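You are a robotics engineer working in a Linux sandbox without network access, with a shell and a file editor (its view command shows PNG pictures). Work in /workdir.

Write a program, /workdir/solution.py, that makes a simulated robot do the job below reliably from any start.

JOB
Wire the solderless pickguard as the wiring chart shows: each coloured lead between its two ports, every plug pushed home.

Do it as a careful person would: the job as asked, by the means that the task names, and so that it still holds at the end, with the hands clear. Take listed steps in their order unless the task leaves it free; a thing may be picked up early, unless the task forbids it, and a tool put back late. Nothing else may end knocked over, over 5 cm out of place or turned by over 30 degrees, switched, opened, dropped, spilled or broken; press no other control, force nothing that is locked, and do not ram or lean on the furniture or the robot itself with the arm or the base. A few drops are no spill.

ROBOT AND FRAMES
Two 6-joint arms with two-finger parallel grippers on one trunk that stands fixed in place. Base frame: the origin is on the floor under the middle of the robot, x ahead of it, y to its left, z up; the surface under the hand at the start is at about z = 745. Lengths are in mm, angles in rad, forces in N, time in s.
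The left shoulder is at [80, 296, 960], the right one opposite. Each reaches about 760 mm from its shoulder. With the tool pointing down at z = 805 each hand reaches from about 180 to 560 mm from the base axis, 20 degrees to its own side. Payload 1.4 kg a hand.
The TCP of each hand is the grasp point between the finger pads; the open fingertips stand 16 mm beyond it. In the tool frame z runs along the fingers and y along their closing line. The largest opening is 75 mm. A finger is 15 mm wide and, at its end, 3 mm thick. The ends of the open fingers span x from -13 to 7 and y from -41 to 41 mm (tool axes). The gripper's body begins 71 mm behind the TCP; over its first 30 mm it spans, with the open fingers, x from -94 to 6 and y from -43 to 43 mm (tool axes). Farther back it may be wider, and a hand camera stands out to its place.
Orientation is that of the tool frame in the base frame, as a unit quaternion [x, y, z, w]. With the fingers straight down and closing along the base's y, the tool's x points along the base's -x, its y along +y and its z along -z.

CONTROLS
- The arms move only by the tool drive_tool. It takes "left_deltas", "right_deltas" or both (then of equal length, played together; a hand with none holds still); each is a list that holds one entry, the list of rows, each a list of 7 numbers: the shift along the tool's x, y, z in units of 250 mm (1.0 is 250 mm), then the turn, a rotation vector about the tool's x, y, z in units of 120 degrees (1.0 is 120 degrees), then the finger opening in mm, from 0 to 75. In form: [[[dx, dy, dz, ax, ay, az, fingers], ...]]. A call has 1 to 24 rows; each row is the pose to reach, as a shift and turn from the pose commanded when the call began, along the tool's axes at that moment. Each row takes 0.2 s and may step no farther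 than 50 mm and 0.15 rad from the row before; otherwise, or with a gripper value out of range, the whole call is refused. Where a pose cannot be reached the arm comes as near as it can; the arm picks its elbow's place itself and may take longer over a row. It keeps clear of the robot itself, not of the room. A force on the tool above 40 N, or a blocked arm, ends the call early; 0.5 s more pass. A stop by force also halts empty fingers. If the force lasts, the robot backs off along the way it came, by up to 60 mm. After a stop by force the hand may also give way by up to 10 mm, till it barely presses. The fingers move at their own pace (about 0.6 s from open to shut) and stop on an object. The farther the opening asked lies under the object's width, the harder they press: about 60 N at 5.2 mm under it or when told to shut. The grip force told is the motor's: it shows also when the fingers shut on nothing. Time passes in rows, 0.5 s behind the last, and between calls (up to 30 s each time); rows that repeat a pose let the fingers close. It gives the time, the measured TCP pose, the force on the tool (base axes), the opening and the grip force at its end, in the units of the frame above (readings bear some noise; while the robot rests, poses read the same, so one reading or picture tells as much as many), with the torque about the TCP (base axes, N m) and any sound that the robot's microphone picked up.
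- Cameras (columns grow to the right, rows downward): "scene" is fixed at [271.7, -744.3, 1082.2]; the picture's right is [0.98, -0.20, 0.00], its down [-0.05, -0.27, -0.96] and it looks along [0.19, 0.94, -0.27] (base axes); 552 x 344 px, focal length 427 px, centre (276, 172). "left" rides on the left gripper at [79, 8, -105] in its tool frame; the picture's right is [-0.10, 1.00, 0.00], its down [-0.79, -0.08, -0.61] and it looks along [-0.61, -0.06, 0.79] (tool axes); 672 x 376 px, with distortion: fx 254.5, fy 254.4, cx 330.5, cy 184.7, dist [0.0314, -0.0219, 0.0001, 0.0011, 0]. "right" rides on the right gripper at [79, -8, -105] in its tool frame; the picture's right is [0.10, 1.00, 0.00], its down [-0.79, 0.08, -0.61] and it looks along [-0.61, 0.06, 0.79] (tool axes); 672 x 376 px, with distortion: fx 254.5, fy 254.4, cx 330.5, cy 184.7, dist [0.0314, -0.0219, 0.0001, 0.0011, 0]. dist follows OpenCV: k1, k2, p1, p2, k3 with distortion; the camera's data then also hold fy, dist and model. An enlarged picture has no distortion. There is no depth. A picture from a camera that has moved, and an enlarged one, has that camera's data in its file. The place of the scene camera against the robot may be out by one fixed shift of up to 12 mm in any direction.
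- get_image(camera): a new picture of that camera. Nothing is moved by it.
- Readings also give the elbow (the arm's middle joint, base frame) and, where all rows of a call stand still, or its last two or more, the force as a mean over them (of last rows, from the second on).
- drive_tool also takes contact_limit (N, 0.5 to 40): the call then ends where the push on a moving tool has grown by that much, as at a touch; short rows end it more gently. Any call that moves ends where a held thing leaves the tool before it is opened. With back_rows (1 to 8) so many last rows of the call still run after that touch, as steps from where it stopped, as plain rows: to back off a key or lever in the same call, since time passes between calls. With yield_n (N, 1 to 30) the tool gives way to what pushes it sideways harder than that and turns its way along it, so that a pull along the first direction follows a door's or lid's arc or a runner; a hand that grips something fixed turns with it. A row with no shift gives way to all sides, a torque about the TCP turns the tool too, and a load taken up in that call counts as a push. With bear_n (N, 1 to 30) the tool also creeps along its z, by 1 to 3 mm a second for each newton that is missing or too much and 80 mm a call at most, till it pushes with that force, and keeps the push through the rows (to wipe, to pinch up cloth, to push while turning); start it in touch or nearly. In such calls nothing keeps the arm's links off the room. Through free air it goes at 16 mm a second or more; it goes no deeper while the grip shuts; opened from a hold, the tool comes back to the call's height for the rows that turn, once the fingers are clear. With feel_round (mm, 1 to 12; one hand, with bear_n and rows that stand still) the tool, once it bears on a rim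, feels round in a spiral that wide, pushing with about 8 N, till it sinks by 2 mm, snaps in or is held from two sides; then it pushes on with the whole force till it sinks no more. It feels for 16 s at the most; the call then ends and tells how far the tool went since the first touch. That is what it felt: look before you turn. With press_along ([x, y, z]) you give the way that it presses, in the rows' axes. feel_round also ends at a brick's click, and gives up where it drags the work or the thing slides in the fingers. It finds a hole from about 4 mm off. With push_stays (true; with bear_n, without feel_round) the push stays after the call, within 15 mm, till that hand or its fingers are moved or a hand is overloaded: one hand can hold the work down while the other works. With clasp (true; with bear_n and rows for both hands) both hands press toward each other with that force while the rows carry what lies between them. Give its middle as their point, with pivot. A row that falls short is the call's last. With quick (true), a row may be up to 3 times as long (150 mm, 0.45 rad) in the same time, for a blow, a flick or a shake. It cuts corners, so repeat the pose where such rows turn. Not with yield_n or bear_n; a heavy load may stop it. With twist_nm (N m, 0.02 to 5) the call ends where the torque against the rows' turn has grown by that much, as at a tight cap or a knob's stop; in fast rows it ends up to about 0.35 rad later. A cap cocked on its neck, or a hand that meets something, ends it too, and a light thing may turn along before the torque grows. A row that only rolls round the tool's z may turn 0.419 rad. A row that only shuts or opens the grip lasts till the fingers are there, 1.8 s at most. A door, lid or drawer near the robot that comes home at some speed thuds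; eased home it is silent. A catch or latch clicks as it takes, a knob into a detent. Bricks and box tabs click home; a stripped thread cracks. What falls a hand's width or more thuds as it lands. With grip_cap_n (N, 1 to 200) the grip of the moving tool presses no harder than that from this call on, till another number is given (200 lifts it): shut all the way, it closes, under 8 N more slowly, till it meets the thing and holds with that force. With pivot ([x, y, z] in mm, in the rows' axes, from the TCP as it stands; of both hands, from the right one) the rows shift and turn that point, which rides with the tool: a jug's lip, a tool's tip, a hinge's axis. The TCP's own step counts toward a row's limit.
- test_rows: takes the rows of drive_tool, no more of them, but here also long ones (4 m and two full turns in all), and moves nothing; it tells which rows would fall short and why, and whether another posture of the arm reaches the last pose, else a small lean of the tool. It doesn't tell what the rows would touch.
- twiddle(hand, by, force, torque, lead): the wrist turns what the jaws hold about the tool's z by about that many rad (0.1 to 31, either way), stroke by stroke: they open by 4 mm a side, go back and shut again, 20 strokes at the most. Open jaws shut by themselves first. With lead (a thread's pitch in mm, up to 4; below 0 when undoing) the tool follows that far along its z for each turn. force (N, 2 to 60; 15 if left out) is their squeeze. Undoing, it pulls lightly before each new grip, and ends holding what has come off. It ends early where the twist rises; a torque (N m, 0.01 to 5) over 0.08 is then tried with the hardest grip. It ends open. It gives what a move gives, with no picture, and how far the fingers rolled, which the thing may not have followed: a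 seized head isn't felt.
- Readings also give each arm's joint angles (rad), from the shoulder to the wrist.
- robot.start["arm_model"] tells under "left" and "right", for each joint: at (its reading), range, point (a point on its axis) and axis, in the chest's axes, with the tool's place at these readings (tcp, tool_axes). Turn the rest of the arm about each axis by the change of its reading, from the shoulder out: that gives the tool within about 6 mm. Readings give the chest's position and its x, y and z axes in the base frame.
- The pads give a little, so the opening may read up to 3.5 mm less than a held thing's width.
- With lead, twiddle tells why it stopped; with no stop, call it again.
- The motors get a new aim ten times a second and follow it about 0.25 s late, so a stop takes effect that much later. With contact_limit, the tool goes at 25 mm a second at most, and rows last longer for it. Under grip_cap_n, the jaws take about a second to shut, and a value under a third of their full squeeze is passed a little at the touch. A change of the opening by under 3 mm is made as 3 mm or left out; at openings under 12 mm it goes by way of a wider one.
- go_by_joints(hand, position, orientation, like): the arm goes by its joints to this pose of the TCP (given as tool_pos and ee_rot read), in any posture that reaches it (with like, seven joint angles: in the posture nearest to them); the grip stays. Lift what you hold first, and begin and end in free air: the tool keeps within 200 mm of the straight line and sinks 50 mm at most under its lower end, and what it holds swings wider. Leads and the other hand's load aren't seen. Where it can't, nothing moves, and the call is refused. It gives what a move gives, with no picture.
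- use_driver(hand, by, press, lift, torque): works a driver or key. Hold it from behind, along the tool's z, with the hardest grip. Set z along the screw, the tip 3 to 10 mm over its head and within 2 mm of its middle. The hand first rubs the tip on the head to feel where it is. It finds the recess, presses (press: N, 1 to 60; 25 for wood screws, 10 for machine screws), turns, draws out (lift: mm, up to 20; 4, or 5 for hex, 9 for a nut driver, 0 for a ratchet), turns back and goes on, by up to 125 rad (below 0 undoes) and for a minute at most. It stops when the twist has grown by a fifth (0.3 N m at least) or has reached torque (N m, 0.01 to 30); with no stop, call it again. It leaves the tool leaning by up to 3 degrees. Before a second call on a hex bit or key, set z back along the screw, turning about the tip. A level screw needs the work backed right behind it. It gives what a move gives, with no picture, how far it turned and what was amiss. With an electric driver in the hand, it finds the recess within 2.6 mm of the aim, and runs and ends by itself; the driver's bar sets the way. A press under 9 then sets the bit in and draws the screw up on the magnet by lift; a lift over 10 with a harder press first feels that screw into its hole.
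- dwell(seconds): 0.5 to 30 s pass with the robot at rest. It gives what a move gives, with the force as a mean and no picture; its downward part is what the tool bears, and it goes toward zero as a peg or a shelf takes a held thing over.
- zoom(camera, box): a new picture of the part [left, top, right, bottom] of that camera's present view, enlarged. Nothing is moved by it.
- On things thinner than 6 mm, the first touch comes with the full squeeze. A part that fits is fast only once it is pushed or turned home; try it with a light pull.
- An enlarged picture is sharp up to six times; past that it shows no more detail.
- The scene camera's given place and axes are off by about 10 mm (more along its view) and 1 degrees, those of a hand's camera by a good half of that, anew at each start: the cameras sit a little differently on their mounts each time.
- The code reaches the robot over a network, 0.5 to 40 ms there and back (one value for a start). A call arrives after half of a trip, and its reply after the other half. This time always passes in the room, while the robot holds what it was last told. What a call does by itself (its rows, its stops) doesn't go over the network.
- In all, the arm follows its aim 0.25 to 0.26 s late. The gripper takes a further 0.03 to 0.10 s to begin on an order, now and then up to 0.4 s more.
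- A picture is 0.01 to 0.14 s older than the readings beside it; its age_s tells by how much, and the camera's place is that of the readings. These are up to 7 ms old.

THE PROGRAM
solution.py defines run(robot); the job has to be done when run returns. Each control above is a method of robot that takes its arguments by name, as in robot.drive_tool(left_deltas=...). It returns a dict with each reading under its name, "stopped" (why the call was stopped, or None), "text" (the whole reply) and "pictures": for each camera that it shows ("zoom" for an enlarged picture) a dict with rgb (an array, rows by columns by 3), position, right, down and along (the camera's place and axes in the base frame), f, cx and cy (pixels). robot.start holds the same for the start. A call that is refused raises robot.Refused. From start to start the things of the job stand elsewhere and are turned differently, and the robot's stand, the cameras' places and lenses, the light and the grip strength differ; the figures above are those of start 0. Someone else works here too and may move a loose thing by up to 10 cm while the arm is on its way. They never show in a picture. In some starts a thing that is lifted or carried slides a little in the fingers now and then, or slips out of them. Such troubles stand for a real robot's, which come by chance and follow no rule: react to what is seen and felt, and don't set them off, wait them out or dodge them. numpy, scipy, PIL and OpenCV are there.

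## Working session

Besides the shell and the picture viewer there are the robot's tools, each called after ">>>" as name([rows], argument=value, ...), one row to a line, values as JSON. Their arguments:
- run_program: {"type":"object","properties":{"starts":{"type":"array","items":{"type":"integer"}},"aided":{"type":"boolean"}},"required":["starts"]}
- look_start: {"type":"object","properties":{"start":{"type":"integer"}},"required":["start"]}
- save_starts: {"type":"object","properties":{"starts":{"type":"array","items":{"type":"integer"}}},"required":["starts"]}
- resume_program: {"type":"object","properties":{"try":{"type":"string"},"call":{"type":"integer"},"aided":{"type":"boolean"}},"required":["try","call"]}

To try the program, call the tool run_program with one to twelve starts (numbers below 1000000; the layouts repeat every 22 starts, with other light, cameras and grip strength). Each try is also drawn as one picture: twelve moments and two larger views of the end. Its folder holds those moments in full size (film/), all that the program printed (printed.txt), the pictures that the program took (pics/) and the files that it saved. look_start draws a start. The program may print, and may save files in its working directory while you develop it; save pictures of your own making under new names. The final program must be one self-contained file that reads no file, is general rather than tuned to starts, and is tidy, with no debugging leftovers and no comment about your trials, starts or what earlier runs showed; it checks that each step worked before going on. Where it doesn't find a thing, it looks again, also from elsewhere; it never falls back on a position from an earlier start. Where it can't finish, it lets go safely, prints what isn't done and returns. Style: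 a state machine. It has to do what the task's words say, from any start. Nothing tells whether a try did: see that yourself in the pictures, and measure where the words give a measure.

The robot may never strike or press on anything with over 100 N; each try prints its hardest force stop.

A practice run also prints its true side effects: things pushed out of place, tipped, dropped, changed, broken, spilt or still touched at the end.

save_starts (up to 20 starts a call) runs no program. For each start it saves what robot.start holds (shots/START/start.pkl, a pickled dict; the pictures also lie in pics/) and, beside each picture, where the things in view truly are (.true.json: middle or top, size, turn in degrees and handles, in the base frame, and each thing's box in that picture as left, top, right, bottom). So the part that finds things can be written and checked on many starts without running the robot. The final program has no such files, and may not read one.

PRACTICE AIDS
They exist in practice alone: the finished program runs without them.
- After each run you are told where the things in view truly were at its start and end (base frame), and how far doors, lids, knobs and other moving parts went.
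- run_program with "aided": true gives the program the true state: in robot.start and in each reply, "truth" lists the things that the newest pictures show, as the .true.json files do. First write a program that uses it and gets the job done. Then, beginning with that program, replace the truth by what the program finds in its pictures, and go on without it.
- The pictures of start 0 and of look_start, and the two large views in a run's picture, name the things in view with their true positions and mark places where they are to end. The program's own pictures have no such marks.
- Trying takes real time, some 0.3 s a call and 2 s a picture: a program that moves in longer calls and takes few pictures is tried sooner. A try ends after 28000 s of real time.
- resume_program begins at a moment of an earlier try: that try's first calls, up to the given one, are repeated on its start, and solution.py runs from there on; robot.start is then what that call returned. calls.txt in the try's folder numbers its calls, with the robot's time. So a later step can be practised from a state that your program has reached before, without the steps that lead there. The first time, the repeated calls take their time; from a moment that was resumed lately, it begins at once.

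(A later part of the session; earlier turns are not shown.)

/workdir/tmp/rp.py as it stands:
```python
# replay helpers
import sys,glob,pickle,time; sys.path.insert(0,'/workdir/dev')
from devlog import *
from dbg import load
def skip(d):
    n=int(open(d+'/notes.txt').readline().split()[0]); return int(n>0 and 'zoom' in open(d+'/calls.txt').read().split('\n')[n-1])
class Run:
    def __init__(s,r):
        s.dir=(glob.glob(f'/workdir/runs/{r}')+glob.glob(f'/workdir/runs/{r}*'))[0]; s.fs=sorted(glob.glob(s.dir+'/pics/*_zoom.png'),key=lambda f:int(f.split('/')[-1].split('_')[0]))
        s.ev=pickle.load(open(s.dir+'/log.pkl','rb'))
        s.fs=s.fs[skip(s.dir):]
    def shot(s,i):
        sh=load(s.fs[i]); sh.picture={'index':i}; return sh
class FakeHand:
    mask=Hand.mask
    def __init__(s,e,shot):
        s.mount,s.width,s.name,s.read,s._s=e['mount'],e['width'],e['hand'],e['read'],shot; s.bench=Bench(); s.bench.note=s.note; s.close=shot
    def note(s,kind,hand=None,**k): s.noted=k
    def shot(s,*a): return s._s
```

>>> run_program(starts=[6,13,28,35])

```text
start 6: the program ran to its end; ended at 605 s after 327 calls; force stops 0; side effects: lm red lead a is still touched; picture: runs/033_start6/film.png
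truly, at the start (base frame, mm): white lead middle [420.0, 326.0, 759.0]; white plug middle [340.0, 326.0, 758.0], turned 0.0 degrees; white plug middle [500.0, 326.0, 758.0], turned 180.0 degrees; yellow lead middle [420.0, 250.0, 759.0]; yellow plug middle [340.0, 250.0, 758.0], turned 0.0 degrees; yellow plug middle [500.0, 250.0, 758.0], turned 180.0 degrees; red lead middle [420.0, 377.0, 760.0]; red plug middle [350.0, 395.0, 745.0], turned -165.0 degrees; red plug middle [500.0, 364.0, 759.0], turned 180.0 degrees; blue lead middle [420.0, 288.0, 759.0]; blue plug middle [340.0, 288.0, 758.0], turned 0.0 degrees; blue plug middle [500.0, 288.0, 758.0], turned 180.0 degrees; green lead middle [420.0, -236.0, 759.0]; green plug middle [340.0, -236.0, 758.0], turned 0.0 degrees; green plug middle [500.0, -236.0, 758.0], turned 180.0 degrees; orange lead middle [420.0, -160.0, 759.0]
truly, at the end (base frame, mm): white lead middle [420.0, 326.0, 759.0]; white plug middle [340.0, 326.0, 758.0], turned 0.0 degrees; white plug middle [500.0, 326.0, 758.0], turned 180.0 degrees; yellow lead middle [420.0, 250.0, 759.0]; yellow plug middle [340.0, 250.0, 758.0], turned 0.0 degrees; yellow plug middle [500.0, 250.0, 758.0], turned 180.0 degrees; red lead middle [419.0, -12.0, 1087.0]; red plug middle [432.0, -37.0, 1155.0], turned 114.0 degrees; red plug middle [428.0, -7.0, 1010.0], turned 144.0 degrees; blue lead middle [420.0, 288.0, 759.0]; blue plug middle [340.0, 288.0, 758.0], turned 0.0 degrees; blue plug middle [500.0, 288.0, 758.0], turned 180.0 degrees; green lead middle [420.0, -236.0, 759.0]; green plug middle [340.0, -236.0, 758.0], turned 0.0 degrees; green plug middle [500.0, -236.0, 758.0], turned 180.0 degrees; orange lead middle [420.0, -160.0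, 759.0]
the red plug is not in rack -80 +319
EXCHANGE: the red plug is still not caught squarely
EXCHANGE: the red plug is still not caught squarely
EXCHANGE: the red plug is still not caught squarely
EXCHANGE: the red plug is still not caught squarely
EXCHANGE: the red plug is still not caught squarely

start 13: the program ran to its end; ended at 189 s after 102 calls; force stops 0; side effects: lm purple lead a is still touched; picture: runs/033_start13/film.png
truly, at the start (base frame, mm): white lead middle [370.0, 326.0, 759.0]; white plug middle [290.0, 326.0, 758.0], turned 0.0 degrees; white plug middle [450.0, 326.0, 758.0], turned 180.0 degrees; yellow lead middle [370.0, 250.0, 759.0]; yellow plug middle [290.0, 250.0, 758.0], turned 0.0 degrees; yellow plug middle [450.0, 250.0, 758.0], turned 180.0 degrees; red lead middle [370.0, 364.0, 759.0]; red plug middle [290.0, 364.0, 758.0], turned 0.0 degrees; red plug middle [450.0, 364.0, 758.0], turned 180.0 degrees; blue lead middle [370.0, 288.0, 759.0]; blue plug middle [290.0, 288.0, 758.0], turned 0.0 degrees; blue plug middle [450.0, 288.0, 758.0], turned 180.0 degrees; green lead middle [370.0, -236.0, 759.0]; green plug middle [290.0, -236.0, 758.0], turned 0.0 degrees; green plug middle [450.0, -236.0, 758.0], turned 180.0 degrees; orange lead middle [370.0, -160.0, 759.0]
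truly, at the end (base frame, mm): white lead middle [370.0, 326.0, 759.0]; white plug middle [290.0, 326.0, 758.0], turned 0.0 degrees; white plug middle [450.0, 326.0, 758.0], turned 180.0 degrees; yellow lead middle [370.0, 250.0, 759.0]; yellow plug middle [290.0, 250.0, 758.0], turned 0.0 degrees; yellow plug middle [450.0, 250.0, 758.0], turned 180.0 degrees; red lead middle [370.0, 364.0, 759.0]; red plug middle [290.0, 364.0, 758.0], turned 0.0 degrees; red plug middle [450.0, 364.0, 758.0], turned 180.0 degrees; blue lead middle [370.0, 288.0, 759.0]; blue plug middle [290.0, 288.0, 758.0], turned 0.0 degrees; blue plug middle [450.0, 288.0, 758.0], turned 180.0 degrees; green lead middle [370.0, -236.0, 759.0]; green plug middle [290.0, -236.0, 758.0], turned 0.0 degrees; green plug middle [450.0, -236.0, 758.0], turned 180.0 degrees; orange lead middle [370.0, -160.0, 759.0]
the purple plug is not in rack -80 -319
the purple plug is not in rack +80 -319
CATCH: the purple plug hangs out of reach
CATCH: the left hand cannot reach where it is to go
CATCH: the purple plug hangs out of reach
CATCH: the purple plug hangs out of reach
CATCH: the left hand cannot reach where it is to go

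start 28: the program ran to its end; ended at 169 s after 119 calls; force stops 0; side effects: none; picture: runs/033_start28/film.png
truly, at the start (base frame, mm): white lead middle [420.0, 326.0, 759.0]; white plug middle [340.0, 326.0, 758.0], turned 0.0 degrees; white plug middle [500.0, 326.0, 758.0], turned 180.0 degrees; yellow lead middle [420.0, 250.0, 759.0]; yellow plug middle [340.0, 250.0, 758.0], turned 0.0 degrees; yellow plug middle [500.0, 250.0, 758.0], turned 180.0 degrees; red lead middle [420.0, 377.0, 760.0]; red plug middle [350.0, 395.0, 745.0], turned -165.0 degrees; red plug middle [500.0, 364.0, 759.0], turned 180.0 degrees; blue lead middle [420.0, 288.0, 759.0]; blue plug middle [340.0, 288.0, 758.0], turned 0.0 degrees; blue plug middle [500.0, 288.0, 758.0], turned 180.0 degrees; green lead middle [420.0, -236.0, 759.0]; green plug middle [340.0, -236.0, 758.0], turned 0.0 degrees; green plug middle [500.0, -236.0, 758.0], turned 180.0 degrees; orange lead middle [420.0, -160.0, 759.0]
truly, at the end (base frame, mm): white lead middle [420.0, 326.0, 759.0]; white plug middle [340.0, 326.0, 758.0], turned 0.0 degrees; white plug middle [500.0, 326.0, 758.0], turned 180.0 degrees; yellow lead middle [420.0, 250.0, 759.0]; yellow plug middle [340.0, 250.0, 758.0], turned 0.0 degrees; yellow plug middle [500.0, 250.0, 758.0], turned 180.0 degrees; red lead middle [443.0, 56.0, 801.0]; red plug middle [440.0, 19.0, 801.0], turned 2.0 degrees; red plug middle [383.0, 88.0, 801.0], turned 0.0 degrees; blue lead middle [420.0, 288.0, 759.0]; blue plug middle [340.0, 288.0, 758.0], turned 0.0 degrees; blue plug middle [500.0, 288.0, 758.0], turned 180.0 degrees; green lead middle [420.0, -236.0, 759.0]; green plug middle [340.0, -236.0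, 758.0], turned 0.0 degrees; green plug middle [500.0, -236.0, 758.0], turned 180.0 degrees; orange lead middle [420.0, -160.0, 759.0]
the red plug is not in rack -80 +319
Not done: the white lead is not wired; the yellow lead is not wired; the blue lead is not wired; the green lead is not wired; the orange lead is not wired; the purple lead is not wired; the black lead is not wired.

start 35: the program ran to its end; ended at 552 s after 308 calls; force stops 0; side effects: lm purple lead a is still touched; lm purple lead b is still touched; picture: runs/033_start35/film.png
truly, at the start (base frame, mm): white lead middle [370.0, 326.0, 759.0]; white plug middle [290.0, 326.0, 758.0], turned 0.0 degrees; white plug middle [450.0, 326.0, 758.0], turned -180.0 degrees; yellow lead middle [370.0, 250.0, 759.0]; yellow plug middle [290.0, 250.0, 758.0], turned 0.0 degrees; yellow plug middle [450.0, 250.0, 758.0], turned -180.0 degrees; red lead middle [370.0, 364.0, 759.0]; red plug middle [290.0, 364.0, 758.0], turned 0.0 degrees; red plug middle [450.0, 364.0, 758.0], turned -180.0 degrees; blue lead middle [370.0, 288.0, 759.0]; blue plug middle [290.0, 288.0, 758.0], turned 0.0 degrees; blue plug middle [450.0, 288.0, 758.0], turned -180.0 degrees; green lead middle [370.0, -236.0, 759.0]; green plug middle [290.0, -236.0, 758.0], turned 0.0 degrees; green plug middle [450.0, -236.0, 758.0], turned -180.0 degrees; orange lead middle [370.0, -160.0, 759.0]
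truly, at the end (base frame, mm): white lead middle [370.0, 326.0, 759.0]; white plug middle [290.0, 326.0, 758.0], turned 0.0 degrees; white plug middle [450.0, 326.0, 758.0], turned -180.0 degrees; yellow lead middle [370.0, 250.0, 759.0]; yellow plug middle [290.0, 250.0, 758.0], turned 0.0 degrees; red lead middle [370.0, 364.0, 759.0]; red plug middle [290.0, 364.0, 758.0], turned 0.0 degrees; red plug middle [450.0, 364.0, 758.0], turned -180.0 degrees; blue lead middle [370.0, 288.0, 759.0]; blue plug middle [290.0, 288.0, 758.0], turned 0.0 degrees; blue plug middle [450.0, 288.0, 758.0], turned -180.0 degrees; green lead middle [370.0, -236.0, 759.0]; green plug middle [290.0, -236.0, 758.0], turned 0.0 degrees; green plug middle [450.0, -236.0, 758.0], turned -180.0 degrees; orange lead middle [370.0, -160.0, 759.0]; orange plug middle [290.0, -160.0, 758.0], turned 0.0 degrees
the purple plug is not in rack -80 -319
the purple plug is not in rack +80 -319
CATCH: the purple plug hangs out of reach
CATCH: the purple plug hangs out of reach
CATCH: the purple plug hangs out of reach
EXCHANGE: the purple plug is still not caught squarely
SEAT: the purple plug does not go into VOLUME OUT
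```

```bash
cd /workdir; for s in 6 28; do echo "--- $s"; grep -v " fix \|drive\|standing\|line \|held" runs/033_start$s/notes.txt | cut -c1-200 | head -90; done
```

```text
--- 6
0 t0.0 start 02:31:52
0 t0.0 ===== CALIBRATE None [] real 0 cpu 0
2 t1.9 l calibrate [ 69.54   8.33 -89.11] share 0.89 96 [0]
3 t1.9 r calibrate [  86.63   -5.4  -108.71] share 0.93 96 [1]
3 t1.9 ===== LOCATE None [] real 3 cpu 0
6 t3.8 l board [-168.19   97.48  326.03] share 0.73 1871 [2]
6 t3.8 r board [-201.45 -172.37  334.3 ] share 0.79 2004 [3]
6 t3.8 ===== SURVEY None [] real 9 cpu 1
9 t5.3       colours cost=[0.4 0.5 0.4 1.  0.6 2.1 0.7 1.3] names=['yellow', 'blue', 'white', 'red', 'orange', 'black', 'green', 'purple']
9 t5.3 ===== CHOOSE None [] real 14 cpu 2
9 t5.3 ===== TAKE red ['SELECTOR B', 'BRIDGE'] real 14 cpu 2
12 t10.8 l again [-178.78  324.46  186.98] share 0.82 788 [6]
20 t14.6 ===== TAKE red ['SELECTOR B', 'BRIDGE'] real 26 cpu 3
33 t28.1 ===== LIFT red ['SELECTOR B', 'BRIDGE'] real 41 cpu 4
35 t33.7 ===== CATCH red ['SELECTOR B', 'BRIDGE'] real 47 cpu 4
38 t41.8 r     loose  [ 37.96  81.51 440.69] up [  5.51 -47.05] yaw 172 share 0.75 290 [18] merit 1.17 off 98 deg [ 8.48 17.68 -0.87]
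38 t41.8 r      arrange u=[ 0.34 -0.75  0.56] tool=[ 0.87  0.   -0.5 ] pads=[0. 1. 0.] score=0.5 at=[ 405.   95. 1090.] turn=-60.0
43 t70.3 r     loose  [ -2.73  71.65 340.19] up [-39.15 -32.33] yaw 116 share 0.91 249 [19] merit 1.39 off 7 deg [ -2.08 -12.5   -0.93]
45 t74.3 r     loose  [ -4.49  72.39 339.88] up [-37.67 -35.54] yaw 120 share 0.92 237 [20] merit 1.39 off 4 deg [1.24 0.59 1.36]
47 t76.1 r     loose  [ -6.65  74.56 341.13] up [-38.93 -32.57] yaw 115 share 0.81 248 [21] merit 1.26 off 5 deg [0.27 0.21 3.29]
49 t78.9 r     loose  [ -4.07  70.45 339.83] up [-37.16 -35.65] yaw 120 share 0.75 248 [22] merit 1.17 off 4 deg [-0.66  0.87 -4.9 ]
51 t81.5 r     loose  [ -5.66  72.86 340.86] up [-39.01 -32.13] yaw 114 share 0.82 248 [23] merit 1.27 off 5 deg [ 0.21 -0.39  3.03]
52 t83.4 ===== EXCHANGE red ['SELECTOR B', 'BRIDGE'] real 118 cpu 25
52 t83.4 r      face cost=20.0 along=[-0.48 -0.81 -0.34] leaving=[ 0.75  0.63 -0.2 ] n=54
55 t94.2 r      taut pull=0.63 F=[ 0.9  1.2 -0.4] G=[ 1.2 -1.7  2.6] apart=123.99
56 t95.3 r      taut pull=-0.39 F=[-0.6 -0.1  0.4] G=[ 2.3 -1.3  1.7] apart=128.5
57 t96.3 r      taut pull=0.04 F=[0.8 1.1 0.5] G=[ 2.1 -0.1  1.5] apart=132.3
58 t97.2 r      taut pull=0.32 F=[-0.3  1.8  0. ] G=[ 1.8 -0.3  0.4] apart=136.25
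59 t98.1 r      taut pull=0.81 F=[1.1 1.1 0.2] G=[ 1.8 -1.6  1.1] apart=140.4
60 t99.0 r      taut pull=0.68 F=[ 1.1  0.8 -0.1] G=[ 1.4 -1.3  0.7] apart=143.73
61 t99.9 r      taut pull=1.27 F=[0.9 1.5 1.1] G=[ 0.9 -1.5  1. ] apart=147.4
62 t100.8 r      taut pull=1.36 F=[1.7 1.5 1. ] G=[ 1.4 -1.3  0.3] apart=150.38
63 t101.8 r      taut pull=2.0 F=[1.7 2.3 0.1] G=[-0.1 -1.8  0.8] apart=152.22
64 t102.7 r      taut pull=2.3 F=[1.7 2.5 0.6] G=[ 0.  -2.3  1.1] apart=153.57
65 t103.6 r      taut pull=2.88 F=[1.8 3.3 0.4] G=[-0.6 -2.1 -0.1] apart=155.15
66 t104.5 r      taut pull=4.3 F=[3.5 3.8 1.1] G=[-0.4 -4.1  0.3] apart=155.65
68 t104.5 r      tight pics=[24, 25]
70 t106.2 r      release pics=[26]
74 t114.2 ===== CATCH red ['SELECTOR B', 'BRIDGE'] real 166 cpu 30
77 t120.6 r     loose  [ 42.46  81.01 437.83] up [-22.86 -51.68] yaw -42 share 0.87 224 [27] merit 1.27 off 36 deg [ 3.71 12.06  0.56]
79 t125.5 r     loose  [ 44.15  79.62 436.08] up [-23.1  -51.55] yaw -44 share 0.84 232 [28] merit 1.22 off 1 deg [-2.56  0.07 -1.13]
81 t127.3 r     loose  [ 41.81  81.19 435.58] up [-23.09 -51.48] yaw -44 share 0.83 246 [29] merit 1.17 off 0 deg [ 2.45 -1.19 -0.89]
83 t130.1 r     loose  [ 43.87  79.4  436.13] up [-22.89 -51.61] yaw -43 share 0.82 245 [30] merit 1.17 off 1 deg [-2.25  1.47  0.73]
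85 t132.9 r     loose  [ 43.91  79.3  436.04] up [-22.86 -51.64] yaw -43 share 0.86 246 [31] merit 1.21 off 0 deg [-0.11  0.04 -0.09]
87 t134.8 ===== EXCHANGE red ['SELECTOR B', 'BRIDGE'] real 195 cpu 36
87 t134.8 l      face cost=0.0 along=[0.51 0.86 0.  ] leaving=[ 0.76  0.   -0.65] n=32
89 t142.4 l      release pics=[33]
93 t150.9 ===== CATCH red ['SELECTOR B', 'BRIDGE'] real 220 cpu 40
96 t159.2 l     loose  [  58.93 -138.66  457.14] up [-53.28  -7.29] yaw 155 share 0.84 251 [34] merit 1.23 off 57 deg [14.5  11.4  12.41]
96 t159.2 l      arrange u=[ 0.92 -0.2  -0.34] tool=[ 0. -1.  0.] pads=[ 0. -0. -1.] score=0.67 at=[ 480.  -20. 1170.] turn=15.0
100 t187.5 l     loose  [ 64.98 -63.84 428.56] up [-48.95 -24.53] yaw 168 share 0.79 278 [35] merit 1.19 off 5 deg [ -4.34 -10.07   6.04]
102 t191.2 l     loose  [ 63.18 -61.86 427.64] up [-50.18 -21.14] yaw 171 share 0.71 251 [36] merit 1.13 off 4 deg [-0.97  1.65 -2.08]
104 t192.9 l     loose  [ 62.53 -59.92 425.88] up [-50.26 -20.73] yaw 163 share 0.71 276 [37] merit 1.06 off 4 deg [-0.5   0.41 -2.62]
106 t195.5 l     loose  [ 63.79 -56.96 425.48] up [-50.05 -21.54] yaw 162 share 0.73 276 [38] merit 1.11 off 1 deg [ 2.04  0.75 -2.4 ]
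108 t198.2 l     loose  [ 63.86 -55.95 425.67] up [-49.93 -21.42] yaw 163 share 0.69 276 [39] merit 1.04 off 1 deg [ 0.52  0.66 -0.6 ]
109 t200.2 ===== EXCHANGE red ['SELECTOR B', 'BRIDGE'] real 296 cpu 62
109 t200.2 l      face cost=-50.0 along=[ 0.01  0.77 -0.64] leaving=[ 0.61 -0.1   0.79] n=36
112 t208.9 l      taut pull=1.0 F=[ 0.3 -1.1  0.2] G=[-1.3 -0.5 -1. ] apart=127.7
113 t209.8 l      taut pull=1.08 F=[ 2.1 -0.8  0.9] G=[-0.9 -1.6 -2.2] apart=133.85
114 t210.8 l      taut pull=0.85 F=[ 1.9 -0.5  0.2] G=[0.9 1.3 0.9] apart=136.73
115 t211.7 l      taut pull=1.5 F=[ 1.4 -0.9  1.3] G=[-0.7  1.1  0.2] apart=139.98
116 t212.6 l      taut pull=1.99 F=[ 1.9 -2.   1.2] G=[ 0.7  1.1 -0.1] apart=144.56
117 t213.5 l      taut pull=0.28 F=[ 0.7 -0.1  0.2] G=[ 1.  -0.2  0.4] apart=147.85
118 t214.4 l      taut pull=2.24 F=[ 0.9 -1.6  2. ] G=[-0.4  1.9  0.4] apart=149.31
119 t215.3 l      taut pull=1.65 F=[-0.1 -1.1  0.8] G=[ 0.   1.2 -0.4] apart=151.36
120 t216.3 l      taut pull=2.64 F=[ 0.6 -2.   2. ] G=[ 0.7  1.8 -0.5] apart=152.54
121 t217.2 l      taut pull=3.23 F=[ 0.1 -2.2  2.1] G=[-0.1  2.3 -1.4] apart=153.53
123 t217.2 l      tight pics=[40, 41]
125 t218.9 l      release pics=[42]
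129 t225.9 ===== CATCH red ['SELECTOR B', 'BRIDGE'] real 339 cpu 66
132 t232.3 l     loose  [  50.05 -139.23  455.99] up [-32.88 -29.36] yaw 42 share 0.67 276 [43] merit 1.07 off 95 deg [ 7.71 12.01  5.55]
132 t232.3 l      arrange u=[0.77 0.   0.64] tool=[ 0. -1.  0.] pads=[ 0. -0. -1.] score=0.76 at=[ 405.  -95. 1090.] turn=0.0
136 t257.2 l     loose  [ -20.91 -124.05  331.92] up [-37.89 -25.68] yaw 51 share 0.73 285 [44] merit 1.20 off 9 deg [  3.52  -6.74 -10.79]
138 t260.7 l     loose  [ -27.02 -119.63  330.36] up [-38.77 -25.75] yaw 59 share 0.63 276 [45] merit 1.03 off 5 deg [-1.23  3.37 -6.81]
140 t262.3 l     loose  [ -25.24 -121.42  333.39] up [-37.25 -26.03] yaw 52 share 0.64 273 [46] merit 0.98 off 5 deg [-1.15 -0.23  3.75]
142 t265.1 l     loose  [ -23.8  -119.54  332.7 ] up [-36.73 -26.34] yaw 53 share 0.67 273 [47] merit 1.03 off 1 deg [2.3  0.89 0.  ]
144 t268.0 l     loose  [ -23.97 -119.64  332.73] up [-36.75 -26.39] yaw 53 share 0.70 275 [48] merit 1.02 off 0 deg [-0.19 -0.03 -0.06]
145 t270.0 ===== EXCHANGE red ['SELECTOR B', 'BRIDGE'] real 409 cpu 85
145 t270.0 l      face cost=-120.0 along=[ 0.25  0.43 -0.87] leaving=[ 0.83 -0.22 -0.52] n=29
148 t279.9 l      taut pull=-0.55 F=[-1.1  0.3  0.2] G=[-0.4 -1.1 -0.9] apart=129.45
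149 t280.8 l      taut pull=-0.82 F=[ 0.4 -0.5  0.1] G=[-0.5 -1.8 -0.8] apart=133.26
150 t281.7 l      taut pull=-0.55 F=[-0.2  0.1  1.5] G=[-0.7 -2.2 -0.4] apart=136.87
151 t282.6 l      taut pull=-0.51 F=[-0.6  0.1  0.8] G=[ 0.1 -1.3 -0.4] apart=141.26
152 t283.6 l      taut pull=0.02 F=[-0.5  0.2  1. ] G=[-0.6 -0.7 -1.4] apart=144.73
153 t284.5 l      taut pull=-0.22 F=[-1.9  0.1  0.7] G=[ 0.4 -1.5 -0.8] apart=147.56
154 t285.4 l      taut pull=0.83 F=[-0.6 -1.4  1.4] G=[ 0.4 -1.  -1.9] apart=148.49
155 t286.3 l      taut pull=1.3 F=[-0.9 -0.7  2.1] G=[ 0.4 -0.9 -2.5] apart=150.05
156 t287.2 l      taut pull=2.06 F=[-0.4 -2.3  3. ] G=[ 0.8 -0.3 -2.3] apart=151.43
157 t288.1 l      taut pull=2.28 F=[-1.2 -2.   3.5] G=[ 0.7 -0.2 -2.2] apart=152.07
158 t289.1 l      taut pull=1.77 F=[-1.4 -1.3  2.4] G=[ 1.1  0.  -2.2] apart=153.07
--- 28
0 t0.0 start 02:31:52
0 t0.0 ===== CALIBRATE None [] real 0 cpu 0
2 t2.3 l calibrate [  77.78   12.64 -103.44] share 0.88 96 [0]
3 t2.3 r calibrate [ 74.43  -1.32 -91.98] share 0.90 96 [1]
3 t2.3 ===== LOCATE None [] real 4 cpu 0
6 t4.3 l board [-178.6    99.94  336.61] share 0.82 1894 [2]
6 t4.3 r board [-186.8  -168.78  319.24] share 0.78 1985 [3]
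6 t4.3 ===== SURVEY None [] real 9 cpu 1
9 t6.0       colours cost=[0.3 0.8 0.3 0.3 0.4 2.  0.7 1.3] names=['yellow', 'blue', 'white', 'red', 'orange', 'black', 'green', 'purple']
9 t6.0 ===== CHOOSE None [] real 14 cpu 2
9 t6.0 ===== TAKE red ['SELECTOR B', 'BRIDGE'] real 14 cpu 2
12 t11.5 l again [-193.34  331.38  198.94] share 0.84 881 [6]
20 t15.4 ===== TAKE red ['SELECTOR B', 'BRIDGE'] real 26 cpu 3
35 t31.4 ===== LIFT red ['SELECTOR B', 'BRIDGE'] real 44 cpu 4
37 t37.1 ===== CATCH red ['SELECTOR B', 'BRIDGE'] real 52 cpu 4
40 t45.2 r     loose  [ 32.49  79.07 435.66] up [  6.33 -47.49] yaw 158 share 0.73 288 [19] merit 1.19 off 83 deg [11.06 18.44 -9.7 ]
40 t45.2 r      arrange u=[ 0.6  -0.58  0.55] tool=[ 0.47  0.   -0.88] pads=[0. 1. 0.] score=0.69 at=[ 405.   95. 1090.] turn=-30.0
45 t62.9 r     loose  [-12.29  71.62 345.05] up [-20.1  -45.84] yaw 143 share 0.79 248 [20] merit 1.24 off 19 deg [-3.65 -2.93  2.67]
47 t66.6 r     loose  [-14.1   72.43 345.3 ] up [-19.24 -46.16] yaw 144 share 0.85 228 [21] merit 1.31 off 2 deg [0.52 0.93 1.69]
49 t68.5 r     loose  [-14.53  72.42 345.57] up [-19.1 -46.3] yaw 144 share 0.89 220 [22] merit 1.25 off 0 deg [-0.02  0.43  0.26]
51 t70.6 ===== EXCHANGE red ['SELECTOR B', 'BRIDGE'] real 101 cpu 14
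51 t70.6 l      face cost=0.0 along=[0.51 0.86 0.  ] leaving=[ 0.76  0.   -0.65] n=30
53 t77.7 l      release pics=[24]
57 t86.5 ===== CATCH red ['SELECTOR B', 'BRIDGE'] real 124 cpu 18
60 t93.1 l     loose  [  61.33 -143.29  475.1 ] up [-55.13  11.14] yaw 125 share 0.79 253 [25] merit 1.11 off 37 deg [13.67 15.91 28.47]
62 t98.2 l     loose  [  57.19 -140.62  473.86] up [-55.11  10.84] yaw 125 share 0.83 245 [26] merit 1.26 off 1 deg [ 1.87  3.47 -3.21]
64 t100.1 l     loose  [  59.04 -139.01  473.83] up [-55.01  10.85] yaw 127 share 0.77 247 [27] merit 1.18 off 1 deg [ 1.92 -1.23  0.88]
67 t105.7 ===== LOWER red ['SELECTOR B', 'BRIDGE'] real 154 cpu 23
72 t110.6 ===== SEAT red ['SELECTOR B', 'BRIDGE'] real 166 cpu 23
72 t110.6 r      carry tilt=0 stops=0 of=0
83 t125.7 r      push depth=23 force=24.1 snapped=True
86 t126.8 r      sunk nose=[ 3.29  0.05 -6.84] F=[-4.  -2.4  5.3]
88 t131.0 ===== SEAT red ['SELECTOR B', 'BRIDGE'] real 196 cpu 24
90 t134.6 l      carry tilt=0 stops=0 of=0
99 t149.0 l      push depth=15 force=19.1 snapped=True
102 t149.8 l      sunk nose=[ 0.22 -0.18 -6.82] F=[-2.6  1.4 11. ]
104 t152.7 ===== CHOOSE red ['SELECTOR B', 'BRIDGE'] real 229 cpu 25
104 t152.7 ===== CHECK None ['SELECTOR B', 'BRIDGE'] real 229 cpu 25
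115 t161.7 ===== FINISH None ['SELECTOR B', 'BRIDGE'] real 242 cpu 25
119 t168.8 END real 246 cpu 25
```

```bash
cd /workdir; for s in 6; do echo "--- $s"; grep  "=====\|arrange\|face\|TROUBLE\|tight\|release" runs/033_start$s/notes.txt | cut -c1-170 | sed -n 22,80p; done; for s in 13 35; do echo "--- $s"; grep -v " fix \|drive\|standing\|line \|held\|taut\|calibrate\|board" runs/033_start$s/notes.txt | cut -c1-170 | head -100; done
```

```text
--- 6
123 t217.2 l      tight pics=[40, 41]
125 t218.9 l      release pics=[42]
129 t225.9 ===== CATCH red ['SELECTOR B', 'BRIDGE'] real 339 cpu 66
132 t232.3 l      arrange u=[0.77 0.   0.64] tool=[ 0. -1.  0.] pads=[ 0. -0. -1.] score=0.76 at=[ 405.  -95. 1090.] turn=0.0
145 t270.0 ===== EXCHANGE red ['SELECTOR B', 'BRIDGE'] real 409 cpu 85
145 t270.0 l      face cost=-120.0 along=[ 0.25  0.43 -0.87] leaving=[ 0.83 -0.22 -0.52] n=29
161 t290.0 l      tight pics=[49, 50]
163 t291.7 l      release pics=[51]
168 t301.9 !!!!! TROUBLE the red plug is still not caught squarely
169 t301.9 ===== RECOVER red ['SELECTOR B', 'BRIDGE'] real 459 cpu 90
172 t305.3 ===== LIFT red ['SELECTOR B', 'BRIDGE'] real 462 cpu 90
172 t305.3 ===== CATCH red ['SELECTOR B', 'BRIDGE'] real 462 cpu 90
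175 t312.3 l      arrange u=[ 0.94 -0.31 -0.17] tool=[0. 0. 1.] pads=[ 0. -1.  0.] score=0.39 at=[ 405.  -95. 1090.] turn=30.0
189 t354.3 ===== EXCHANGE red ['SELECTOR B', 'BRIDGE'] real 530 cpu 112
189 t354.3 l      face cost=-40.0 along=[ 0.48  0.81 -0.34] leaving=[0.59 0.35 0.72] n=47
204 t372.2 l      tight pics=[59, 60]
206 t373.9 l      release pics=[61]
210 t383.0 !!!!! TROUBLE the red plug is still not caught squarely
211 t383.0 ===== RECOVER red ['SELECTOR B', 'BRIDGE'] real 571 cpu 116
214 t386.4 ===== LIFT red ['SELECTOR B', 'BRIDGE'] real 574 cpu 116
214 t386.4 ===== CATCH red ['SELECTOR B', 'BRIDGE'] real 574 cpu 116
217 t392.9 l      arrange u=[0.61 0.18 0.77] tool=[ 0. -1.  0.] pads=[ 0. -0. -1.] score=0.5 at=[ 455.  -25. 1090.] turn=-15.0
230 t429.5 ===== EXCHANGE red ['SELECTOR B', 'BRIDGE'] real 635 cpu 133
230 t429.5 l      face cost=-75.0 along=[ 0.    0.5  -0.87] leaving=[ 0.68 -0.59 -0.42] n=30
244 t447.3 l      tight pics=[69, 70]
246 t449.0 l      release pics=[71]
251 t459.6 !!!!! TROUBLE the red plug is still not caught squarely
252 t459.6 ===== RECOVER red ['SELECTOR B', 'BRIDGE'] real 677 cpu 137
255 t462.9 ===== LIFT red ['SELECTOR B', 'BRIDGE'] real 679 cpu 137
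255 t462.9 ===== CATCH red ['SELECTOR B', 'BRIDGE'] real 679 cpu 137
258 t470.0 l      arrange u=[ 0.83 -0.55 -0.1 ] tool=[0. 0. 1.] pads=[ 0. -1.  0.] score=0.35 at=[ 405.  -95. 1090.] turn=30.0
268 t504.0 ===== EXCHANGE red ['SELECTOR B', 'BRIDGE'] real 745 cpu 155
268 t504.0 l      face cost=-50.0 along=[ 0.01  0.77 -0.64] leaving=[0.5  0.5  0.71] n=53
282 t520.6 l      tight pics=[77, 78]
284 t522.3 l      release pics=[79]
288 t530.4 !!!!! TROUBLE the red plug is still not caught squarely
289 t530.4 ===== RECOVER red ['SELECTOR B', 'BRIDGE'] real 795 cpu 158
292 t533.8 ===== LIFT red ['SELECTOR B', 'BRIDGE'] real 798 cpu 158
292 t533.8 ===== CATCH red ['SELECTOR B', 'BRIDGE'] real 798 cpu 158
295 t540.1 l      arrange u=[0.69 0.23 0.69] tool=[ 0. -1.  0.] pads=[ 0. -0. -1.] score=0.69 at=[ 405.  -95. 1090.] turn=0.0
306 t574.3 ===== EXCHANGE red ['SELECTOR B', 'BRIDGE'] real 869 cpu 176
306 t574.3 l      face cost=-35.0 along=[ 0.01  0.77 -0.64] leaving=[ 0.65 -0.65 -0.39] n=32
320 t593.4 l      tight pics=[86, 87]
322 t595.1 l      release pics=[88]
326 t604.7 !!!!! TROUBLE the red plug is still not caught squarely
--- 13
0 t0.0 start 02:31:52
0 t0.0 ===== CALIBRATE None [] real 0 cpu 0
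3 t2.0 ===== LOCATE None [] real 4 cpu 0
6 t4.2 ===== SURVEY None [] real 10 cpu 1
9 t6.0       colours cost=[0.3 1.  0.2 0.4 0.3 1.8 2.8 1.2] names=['yellow', 'blue', 'white', 'red', 'orange', 'black', 'green', 'purple']
9 t6.0 ===== CHOOSE None [] real 14 cpu 1
9 t6.0 ===== TAKE purple ['VOLUME OUT', 'JACK SIG'] real 14 cpu 1
18 t13.2 ===== TAKE purple ['VOLUME OUT', 'JACK SIG'] real 24 cpu 2
26 t18.5 ===== TAKE purple ['VOLUME OUT', 'JACK SIG'] real 32 cpu 3
26 t18.5 ===== FETCH purple ['VOLUME OUT', 'JACK SIG'] real 32 cpu 3
31 t22.1 r     loose  [ -84.8  -312.61   22.82] up [11.95 -3.32] yaw -16 share 0.76 222 [18] merit 1.17 off 20 deg [  4.23   0.72 -13.3 ]
32 t22.1 r     loose  [  70.36 -347.53    6.28] up [-47.99  10.59] yaw 171 share 0.73 194 [19] merit 1.08 off 171 deg [-1.76  6.86 -4.28]
33 t22.1 r     loose  [ 84.23 258.03  10.23] up [ -5.84 -50.37] yaw -11 share 0.55 211 [20] merit 0.66 off 64 deg [ 4.59  9.4  11.61]
38 t31.4 r     loose  [ -83.48 -312.86   20.07] up [14.72 -2.81] yaw -16 share 0.62 244 [23] merit 1.03 off 3 deg [-0.02 -0.6   3.  ]
40 t34.7 r     loose  [ -84.89 -312.94   21.81] up [11.75 -2.67] yaw -15 share 0.64 242 [24] merit 1.01 off 3 deg [-0.33 -0.04 -2.22]
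42 t36.6 r     loose  [ -85.1  -312.87   21.25] up [13.81 -2.94] yaw -16 share 0.64 246 [25] merit 0.97 off 2 deg [ 0.02 -0.51  0.31]
43 t38.7 ===== LIFT purple ['VOLUME OUT', 'JACK SIG'] real 63 cpu 14
45 t44.0 ===== CATCH purple ['VOLUME OUT', 'JACK SIG'] real 70 cpu 14
48 t52.9 l     loose  [ 109.43 -174.01  462.17] up [-21.5   40.11] yaw 142 share 0.73 193 [26] merit 1.04 off 41 deg [ 0.49  5.73 20.91]
48 t52.9 !!!!! TROUBLE the purple plug hangs out of reach
49 t52.9 SCENE 27
49 t52.9 ===== RECOVER purple ['VOLUME OUT', 'JACK SIG'] real 115 cpu 31
54 t79.6 ===== LIFT purple ['VOLUME OUT', 'JACK SIG'] real 124 cpu 31
54 t79.6 ===== CATCH purple ['VOLUME OUT', 'JACK SIG'] real 124 cpu 31
57 t84.9 l     loose  [ 102.34 -163.15  412.25] up [-30.37  45.86] yaw 158 share 0.59 209 [28] merit 0.92 off 21 deg [0.05 6.15 4.57]
59 t89.3 l     loose  [ 106.94 -160.72  420.51] up [-23.95  16.51] yaw 142 share 0.78 215 [29] merit 1.06 off 46 deg [7.09 1.77 6.48]
64 t94.0 !!!!! TROUBLE the left hand cannot reach where it is to go
65 t94.0 SCENE 30
65 t94.0 ===== RECOVER purple ['VOLUME OUT', 'JACK SIG'] real 144 cpu 35
70 t105.1 ===== LIFT purple ['VOLUME OUT', 'JACK SIG'] real 154 cpu 35
70 t105.1 ===== CATCH purple ['VOLUME OUT', 'JACK SIG'] real 154 cpu 35
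74 t116.0 l     loose  [ 125.29 -211.09  469.23] up [ 31.28 -19.74] yaw -54 share 0.76 255 [31] merit 1.13 off 173 deg [16.62 35.42 -1.05]
74 t116.0 !!!!! TROUBLE the purple plug hangs out of reach
75 t116.0 SCENE 32
75 t116.0 ===== RECOVER purple ['VOLUME OUT', 'JACK SIG'] real 193 cpu 49
80 t139.1 ===== LIFT purple ['VOLUME OUT', 'JACK SIG'] real 200 cpu 49
80 t139.1 ===== CATCH purple ['VOLUME OUT', 'JACK SIG'] real 200 cpu 49
84 t150.0 l     loose  [ 114.12 -175.79  423.65] up [-22.04  28.69] yaw 124 share 0.85 198 [33] merit 1.14 off 51 deg [ 0.34 -2.2  21.74]
84 t150.0 !!!!! TROUBLE the purple plug hangs out of reach
85 t150.0 SCENE 34
85 t150.0 ===== RECOVER purple ['VOLUME OUT', 'JACK SIG'] real 241 cpu 63
90 t173.9 ===== LIFT purple ['VOLUME OUT', 'JACK SIG'] real 249 cpu 63
90 t173.9 ===== CATCH purple ['VOLUME OUT', 'JACK SIG'] real 249 cpu 63
93 t179.2 l     loose  [ 122.33 -192.81  471.85] up [-24.    40.16] yaw 122 share 0.82 193 [35] merit 1.11 off 37 deg [-3.14 -9.16 40.94]
96 t184.7 l     loose  [ 112.23 -173.31  463.37] up [-15.19  21.32] yaw 124 share 0.91 185 [36] merit 1.11 off 28 deg [  3.13  19.54 -12.76]
101 t189.1 !!!!! TROUBLE the left hand cannot reach where it is to go
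102 t189.1 SCENE 37
102 t189.1 END real 270 cpu 67
--- 35
0 t0.0 start 02:31:52
0 t0.0 ===== CALIBRATE None [] real 0 cpu 0
3 t2.0 ===== LOCATE None [] real 4 cpu 0
6 t3.9 ===== SURVEY None [] real 9 cpu 1
9 t5.6       colours cost=[0.7 0.4 0.3 0.5 0.9 2.1 2.8 1.3] names=['yellow', 'blue', 'white', 'red', 'orange', 'black', 'green', 'purple']
9 t5.6 ===== CHOOSE None [] real 13 cpu 1
9 t5.6 ===== TAKE purple ['VOLUME OUT', 'JACK SIG'] real 14 cpu 1
18 t12.8 ===== TAKE purple ['VOLUME OUT', 'JACK SIG'] real 23 cpu 2
26 t17.8 ===== TAKE purple ['VOLUME OUT', 'JACK SIG'] real 32 cpu 3
26 t17.8 ===== FETCH purple ['VOLUME OUT', 'JACK SIG'] real 32 cpu 3
31 t21.2 r     loose  [ -84.37 -312.73   22.47] up [10.8  -3.04] yaw -16 share 0.76 220 [18] merit 1.17 off 19 deg [  4.     0.86 -12.78]
32 t21.2 r     loose  [  69.01 -347.39    7.55] up [-47.58  11.24] yaw 174 share 0.74 194 [19] merit 1.10 off 172 deg [-1.57  6.74 -6.08]
33 t21.2 r     loose  [ 71.83 226.32  22.36] up [-1.12 -2.57] yaw 178 share 0.65 275 [20] merit 0.68 off 178 deg [-27.82   5.75  -7.73]
38 t30.6 r     loose  [ -83.05 -312.97   21.82] up [ 6.43 -0.84] yaw -15 share 0.68 216 [23] merit 1.04 off 5 deg [0.02 0.66 1.33]
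40 t33.8 r     loose  [ -83.45 -313.03   21.75] up [ 5.56 -0.9 ] yaw -15 share 0.65 217 [24] merit 0.97 off 1 deg [-0.13 -0.34 -0.18]
42 t35.7 r     loose  [ -85.06 -311.81   21.33] up [13.76 -2.67] yaw -16 share 0.59 246 [25] merit 0.89 off 9 deg [ 0.91 -1.68 -0.77]
43 t37.7 ===== LIFT purple ['VOLUME OUT', 'JACK SIG'] real 63 cpu 14
45 t43.0 ===== CATCH purple ['VOLUME OUT', 'JACK SIG'] real 70 cpu 14
48 t51.7 l     loose  [ 102.74 -166.78  461.66] up [-26.74  25.43] yaw 137 share 0.74 215 [26] merit 1.07 off 50 deg [ 0.71 11.56 12.09]
48 t51.7 !!!!! TROUBLE the purple plug hangs out of reach
49 t51.7 SCENE 27
49 t51.7 ===== RECOVER purple ['VOLUME OUT', 'JACK SIG'] real 112 cpu 29
54 t75.9 ===== LIFT purple ['VOLUME OUT', 'JACK SIG'] real 120 cpu 29
54 t75.9 ===== CATCH purple ['VOLUME OUT', 'JACK SIG'] real 120 cpu 29
57 t81.2 l     loose  [ 107.77 -172.2   422.01] up [-27.01  34.32] yaw 137 share 0.71 198 [28] merit 0.97 off 41 deg [-0.05  6.77 17.96]
57 t81.2 !!!!! TROUBLE the purple plug hangs out of reach
58 t81.2 SCENE 29
58 t81.2 ===== RECOVER purple ['VOLUME OUT', 'JACK SIG'] real 153 cpu 45
63 t105.8 ===== LIFT purple ['VOLUME OUT', 'JACK SIG'] real 161 cpu 45
63 t105.8 ===== CATCH purple ['VOLUME OUT', 'JACK SIG'] real 161 cpu 45
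67 t116.5 l     loose  [ 125.75 -211.5   467.78] up [ 30.3  -18.27] yaw -39 share 0.80 255 [30] merit 1.15 off 167 deg [15.95 35.51 -2.16]
67 t116.5 l      arrange u=[ 0.61 -0.07 -0.79] tool=[0. 1. 0.] pads=[ 0. -0.  1.] score=0.64 at=[ 405.  -95. 1090.] turn=45.0
71 t140.5 l     loose  [  34.51 -152.99  352.56] up [28.61  8.69] yaw 4 share 0.73 283 [31] merit 1.07 off 7 deg [ 4.61 -4.82  4.03]
73 t144.0 l     loose  [  31.49 -152.94  352.19] up [29.84  6.47] yaw 4 share 0.77 244 [32] merit 1.08 off 3 deg [-1.49 -1.86 -1.89]
75 t145.8 l     loose  [  32.22 -152.74  352.85] up [29.98  6.12] yaw 3 share 0.74 244 [33] merit 0.98 off 0 deg [-0.06  0.89  0.46]
76 t147.8 ===== EXCHANGE purple ['VOLUME OUT', 'JACK SIG'] real 221 cpu 62
76 t147.8 l      face cost=110.0 along=[ 0.04  0.94 -0.34] leaving=[0.51 0.47 0.72] n=7
92 t169.3 l      tight pics=[34, 35]
94 t171.1 l      release pics=[36]
99 t181.5 ===== CATCH purple ['VOLUME OUT', 'JACK SIG'] real 278 cpu 65
103 t192.6 l     loose  [ 129.11 -192.99  446.66] up [ 12.8  -45.98] yaw 53 share 0.77 274 [37] merit 1.02 off 146 deg [ 18.84  25.39 -15.15]
103 t192.6 !!!!! TROUBLE the purple plug hangs out of reach
104 t192.6 SCENE 38
104 t192.6 ===== RECOVER purple ['VOLUME OUT', 'JACK SIG'] real 318 cpu 79
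109 t215.5 ===== LIFT purple ['VOLUME OUT', 'JACK SIG'] real 328 cpu 79
109 t215.5 ===== CATCH purple ['VOLUME OUT', 'JACK SIG'] real 328 cpu 79
113 t226.4 l     loose  [ 117.63 -184.98  412.53] up [ 2.95 45.59] yaw -141 share 0.62 281 [39] merit 0.94 off 73 deg [ -2.54 -12.94  20.55]
113 t226.4 l      arrange u=[0.66 0.44 0.6 ] tool=[ 0.47  0.   -0.88] pads=[0. 1. 0.] score=0.61 at=[ 405.  -95. 1090.] turn=15.0
117 t241.4 l     loose  [  29.06 -146.65  335.79] up [-10.71  46.72] yaw -133 share 0.69 247 [40] merit 1.06 off 6 deg [-13.52  -1.06  -5.02]
119 t245.0 l     loose  [  28.23 -147.2   336.81] up [-10.59  46.86] yaw -134 share 0.80 245 [41] merit 1.17 off 1 deg [0.08 0.82 1.16]
121 t246.9 l     loose  [  28.11 -148.13  336.59] up [-10.64  46.91] yaw -133 share 0.78 240 [42] merit 1.15 off 2 deg [-0.05 -0.6   0.76]
123 t248.9 ===== EXCHANGE purple ['VOLUME OUT', 'JACK SIG'] real 378 cpu 87
123 t248.9 r      face cost=-40.0 along=[ 0.44 -0.83 -0.34] leaving=[ 0.86  0.01 -0.51] n=53
125 t255.7 r      release pics=[44]
130 t266.2 ===== CATCH purple ['VOLUME OUT', 'JACK SIG'] real 407 cpu 90
133 t273.3 r     loose  [104.12  51.35 433.24] up [-36.33  -3.59] yaw -161 share 0.76 233 [45] merit 1.09 off 60 deg [-2.2  29.4  18.23]
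133 t273.3 r      arrange u=[ 0.63  0.12 -0.77] tool=[0. 1. 0.] pads=[ 0. -0.  1.] score=0.36 at=[ 455.   25. 1090.] turn=-15.0
138 t299.9 r     loose  [103.56 -31.99 353.17] up [-35.83   7.41] yaw -174 share 0.67 278 [46] merit 1.00 off 2 deg [-1.11 -4.37 -7.36]
140 t303.4 r     loose  [102.72 -30.27 353.08] up [-36.06   6.48] yaw -172 share 0.84 225 [47] merit 1.16 off 2 deg [ 0.78 -0.59  1.65]
142 t305.1 r     loose  [102.35 -29.94 352.78] up [-35.87   6.08] yaw -170 share 0.74 156 [48] merit 1.04 off 1 deg [ 0.49 -0.08  0.29]
143 t307.0 ===== EXCHANGE purple ['VOLUME OUT', 'JACK SIG'] real 469 cpu 108
143 t307.0 r      face cost=-80.0 along=[ 0.36 -0.68 -0.64] leaving=[0.56 0.3  0.78] n=51
154 t320.8 r      tight pics=[49, 50]
156 t322.4 r      release pics=[51]
160 t330.4 ===== CATCH purple ['VOLUME OUT', 'JACK SIG'] real 508 cpu 111
163 t336.9 r     loose  [ 95.72  46.89 411.81] up [-57.18   2.57] yaw -91 share 0.66 270 [52] merit 0.98 off 72 deg [ 3.42 21.19 -4.24]
163 t336.9 r      arrange u=[0.56 0.83 0.04] tool=[ 0.47  0.   -0.88] pads=[0. 1. 0.] score=0.74 at=[ 470.  110. 1180.] turn=30.0
167 t353.0 r     loose  [114.29  58.99 438.23] up [-45.8   13.17] yaw -46 share 0.81 246 [53] merit 1.12 off 56 deg [-1.57  1.72 -2.37]
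167 t353.0 r      arrange u=[0.79 0.26 0.56] tool=[0. 1. 0.] pads=[ 0. -0.  1.] score=0.71 at=[ 470.  110. 1180.] turn=0.0
171 t376.7 r     loose  [113.57  52.84 432.21] up [-45.18  13.12] yaw -51 share 0.72 279 [54] merit 1.08 off 4 deg [ 0.02 -0.72 -4.51]
173 t380.2 r     loose  [112.12  53.94 432.63] up [-45.22  12.68] yaw -53 share 0.77 276 [55] merit 1.12 off 1 deg [ 1.71 -0.74 -0.13]
175 t381.9 r     loose  [112.16  54.09 432.25] up [-45.    13.02] yaw -55 share 0.78 276 [56] merit 1.07 off 1 deg [-0.18 -0.3  -0.2 ]
176 t383.8 ===== EXCHANGE purple ['VOLUME OUT', 'JACK SIG'] real 579 cpu 133
176 t383.8 r      face cost=-80.0 along=[ 0.36 -0.68 -0.64] leaving=[ 0.88 -0.01 -0.48] n=26
192 t403.9 r      tight pics=[57, 58]
194 t405.4 r      release pics=[59]
199 t415.9 !!!!! TROUBLE the purple plug is still not caught squarely
200 t415.9 SCENE 60
200 t415.9 ===== RECOVER purple ['VOLUME OUT', 'JACK SIG'] real 623 cpu 137
203 t419.2 ===== LIFT purple ['VOLUME OUT', 'JACK SIG'] real 626 cpu 137
203 t419.2 ===== CATCH purple ['VOLUME OUT', 'JACK SIG'] real 626 cpu 137
206 t426.3 r     loose  [ 88.45  46.77 451.41] up [-33.15  45.18] yaw 128 share 0.73 274 [61] merit 1.06 off 98 deg [ 6.78 25.87 -7.29]
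206 t426.3 r      arrange u=[ 0.98  0.01 -0.21] tool=[ 0.21  0.   -0.98] pads=[0. 1. 0.] score=0.39 at=[ 470.  110. 1180.] turn=75.0
210 t443.4 r     loose  [115.39  55.41 441.06] up [-53.83 -16.42] yaw -174 share 0.81 238 [62] merit 1.15 off 6 deg [-2.9   1.72 -2.59]
212 t446.7 r     loose  [115.29  54.78 440.34] up [-53.88 -16.14] yaw -175 share 0.75 225 [63] merit 1.09 off 0 deg [-0.5  -0.16 -0.82]
214 t448.4 r     loose  [114.57  56.46 440.49] up [-53.88 -15.83] yaw -172 share 0.87 245 [64] merit 1.15 off 1 deg [1.78 0.46 0.17]
217 t453.0 ===== LOWER purple ['VOLUME OUT', 'JACK SIG'] real 672 cpu 145
222 t457.9 ===== SEAT purple ['VOLUME OUT', 'JACK SIG'] real 683 cpu 146
222 t457.9 l      carry tilt=0 stops=0 of=0
231 t470.7 l      push depth=15 force=26.3 snapped=False
234 t471.8 l      sunk nose=[ 1.62 -0.55 -2.43] F=[-2.9  1.3  6.9]
240 t480.3 l      push depth=15 force=25.8 snapped=False
243 t481.4 l      sunk nose=[ 0.18 -0.25 -1.52] F=[-2.5 -0.1  7. ]
249 t490.1 l      push depth=15 force=26.0 snapped=False
252 t491.2 l      sunk nose=[-0.87 -0.28 -0.78] F=[-3.4  1.7  7.1]
258 t500.0 l      push depth=15 force=27.1 snapped=False
261 t501.1 l      sunk nose=[ 2.11 -0.28  0.74] F=[-3.5  0.8 12.9]
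267 t509.8 l      push depth=15 force=27.1 snapped=False
270 t510.9 l      sunk nose=[-0.66 -0.09 -0.88] F=[-4.   2.5  7.2]
276 t519.8 l      push depth=15 force=28.4 snapped=False
```

```bash
cd /workdir/tmp; RUN=033 GAMMA=.7 python mo.py 4 0.7 1 6:18,19,24,25,26,27,33,34,35,40,41,42,43,44 28:24,25
```

```text
(no output)
```

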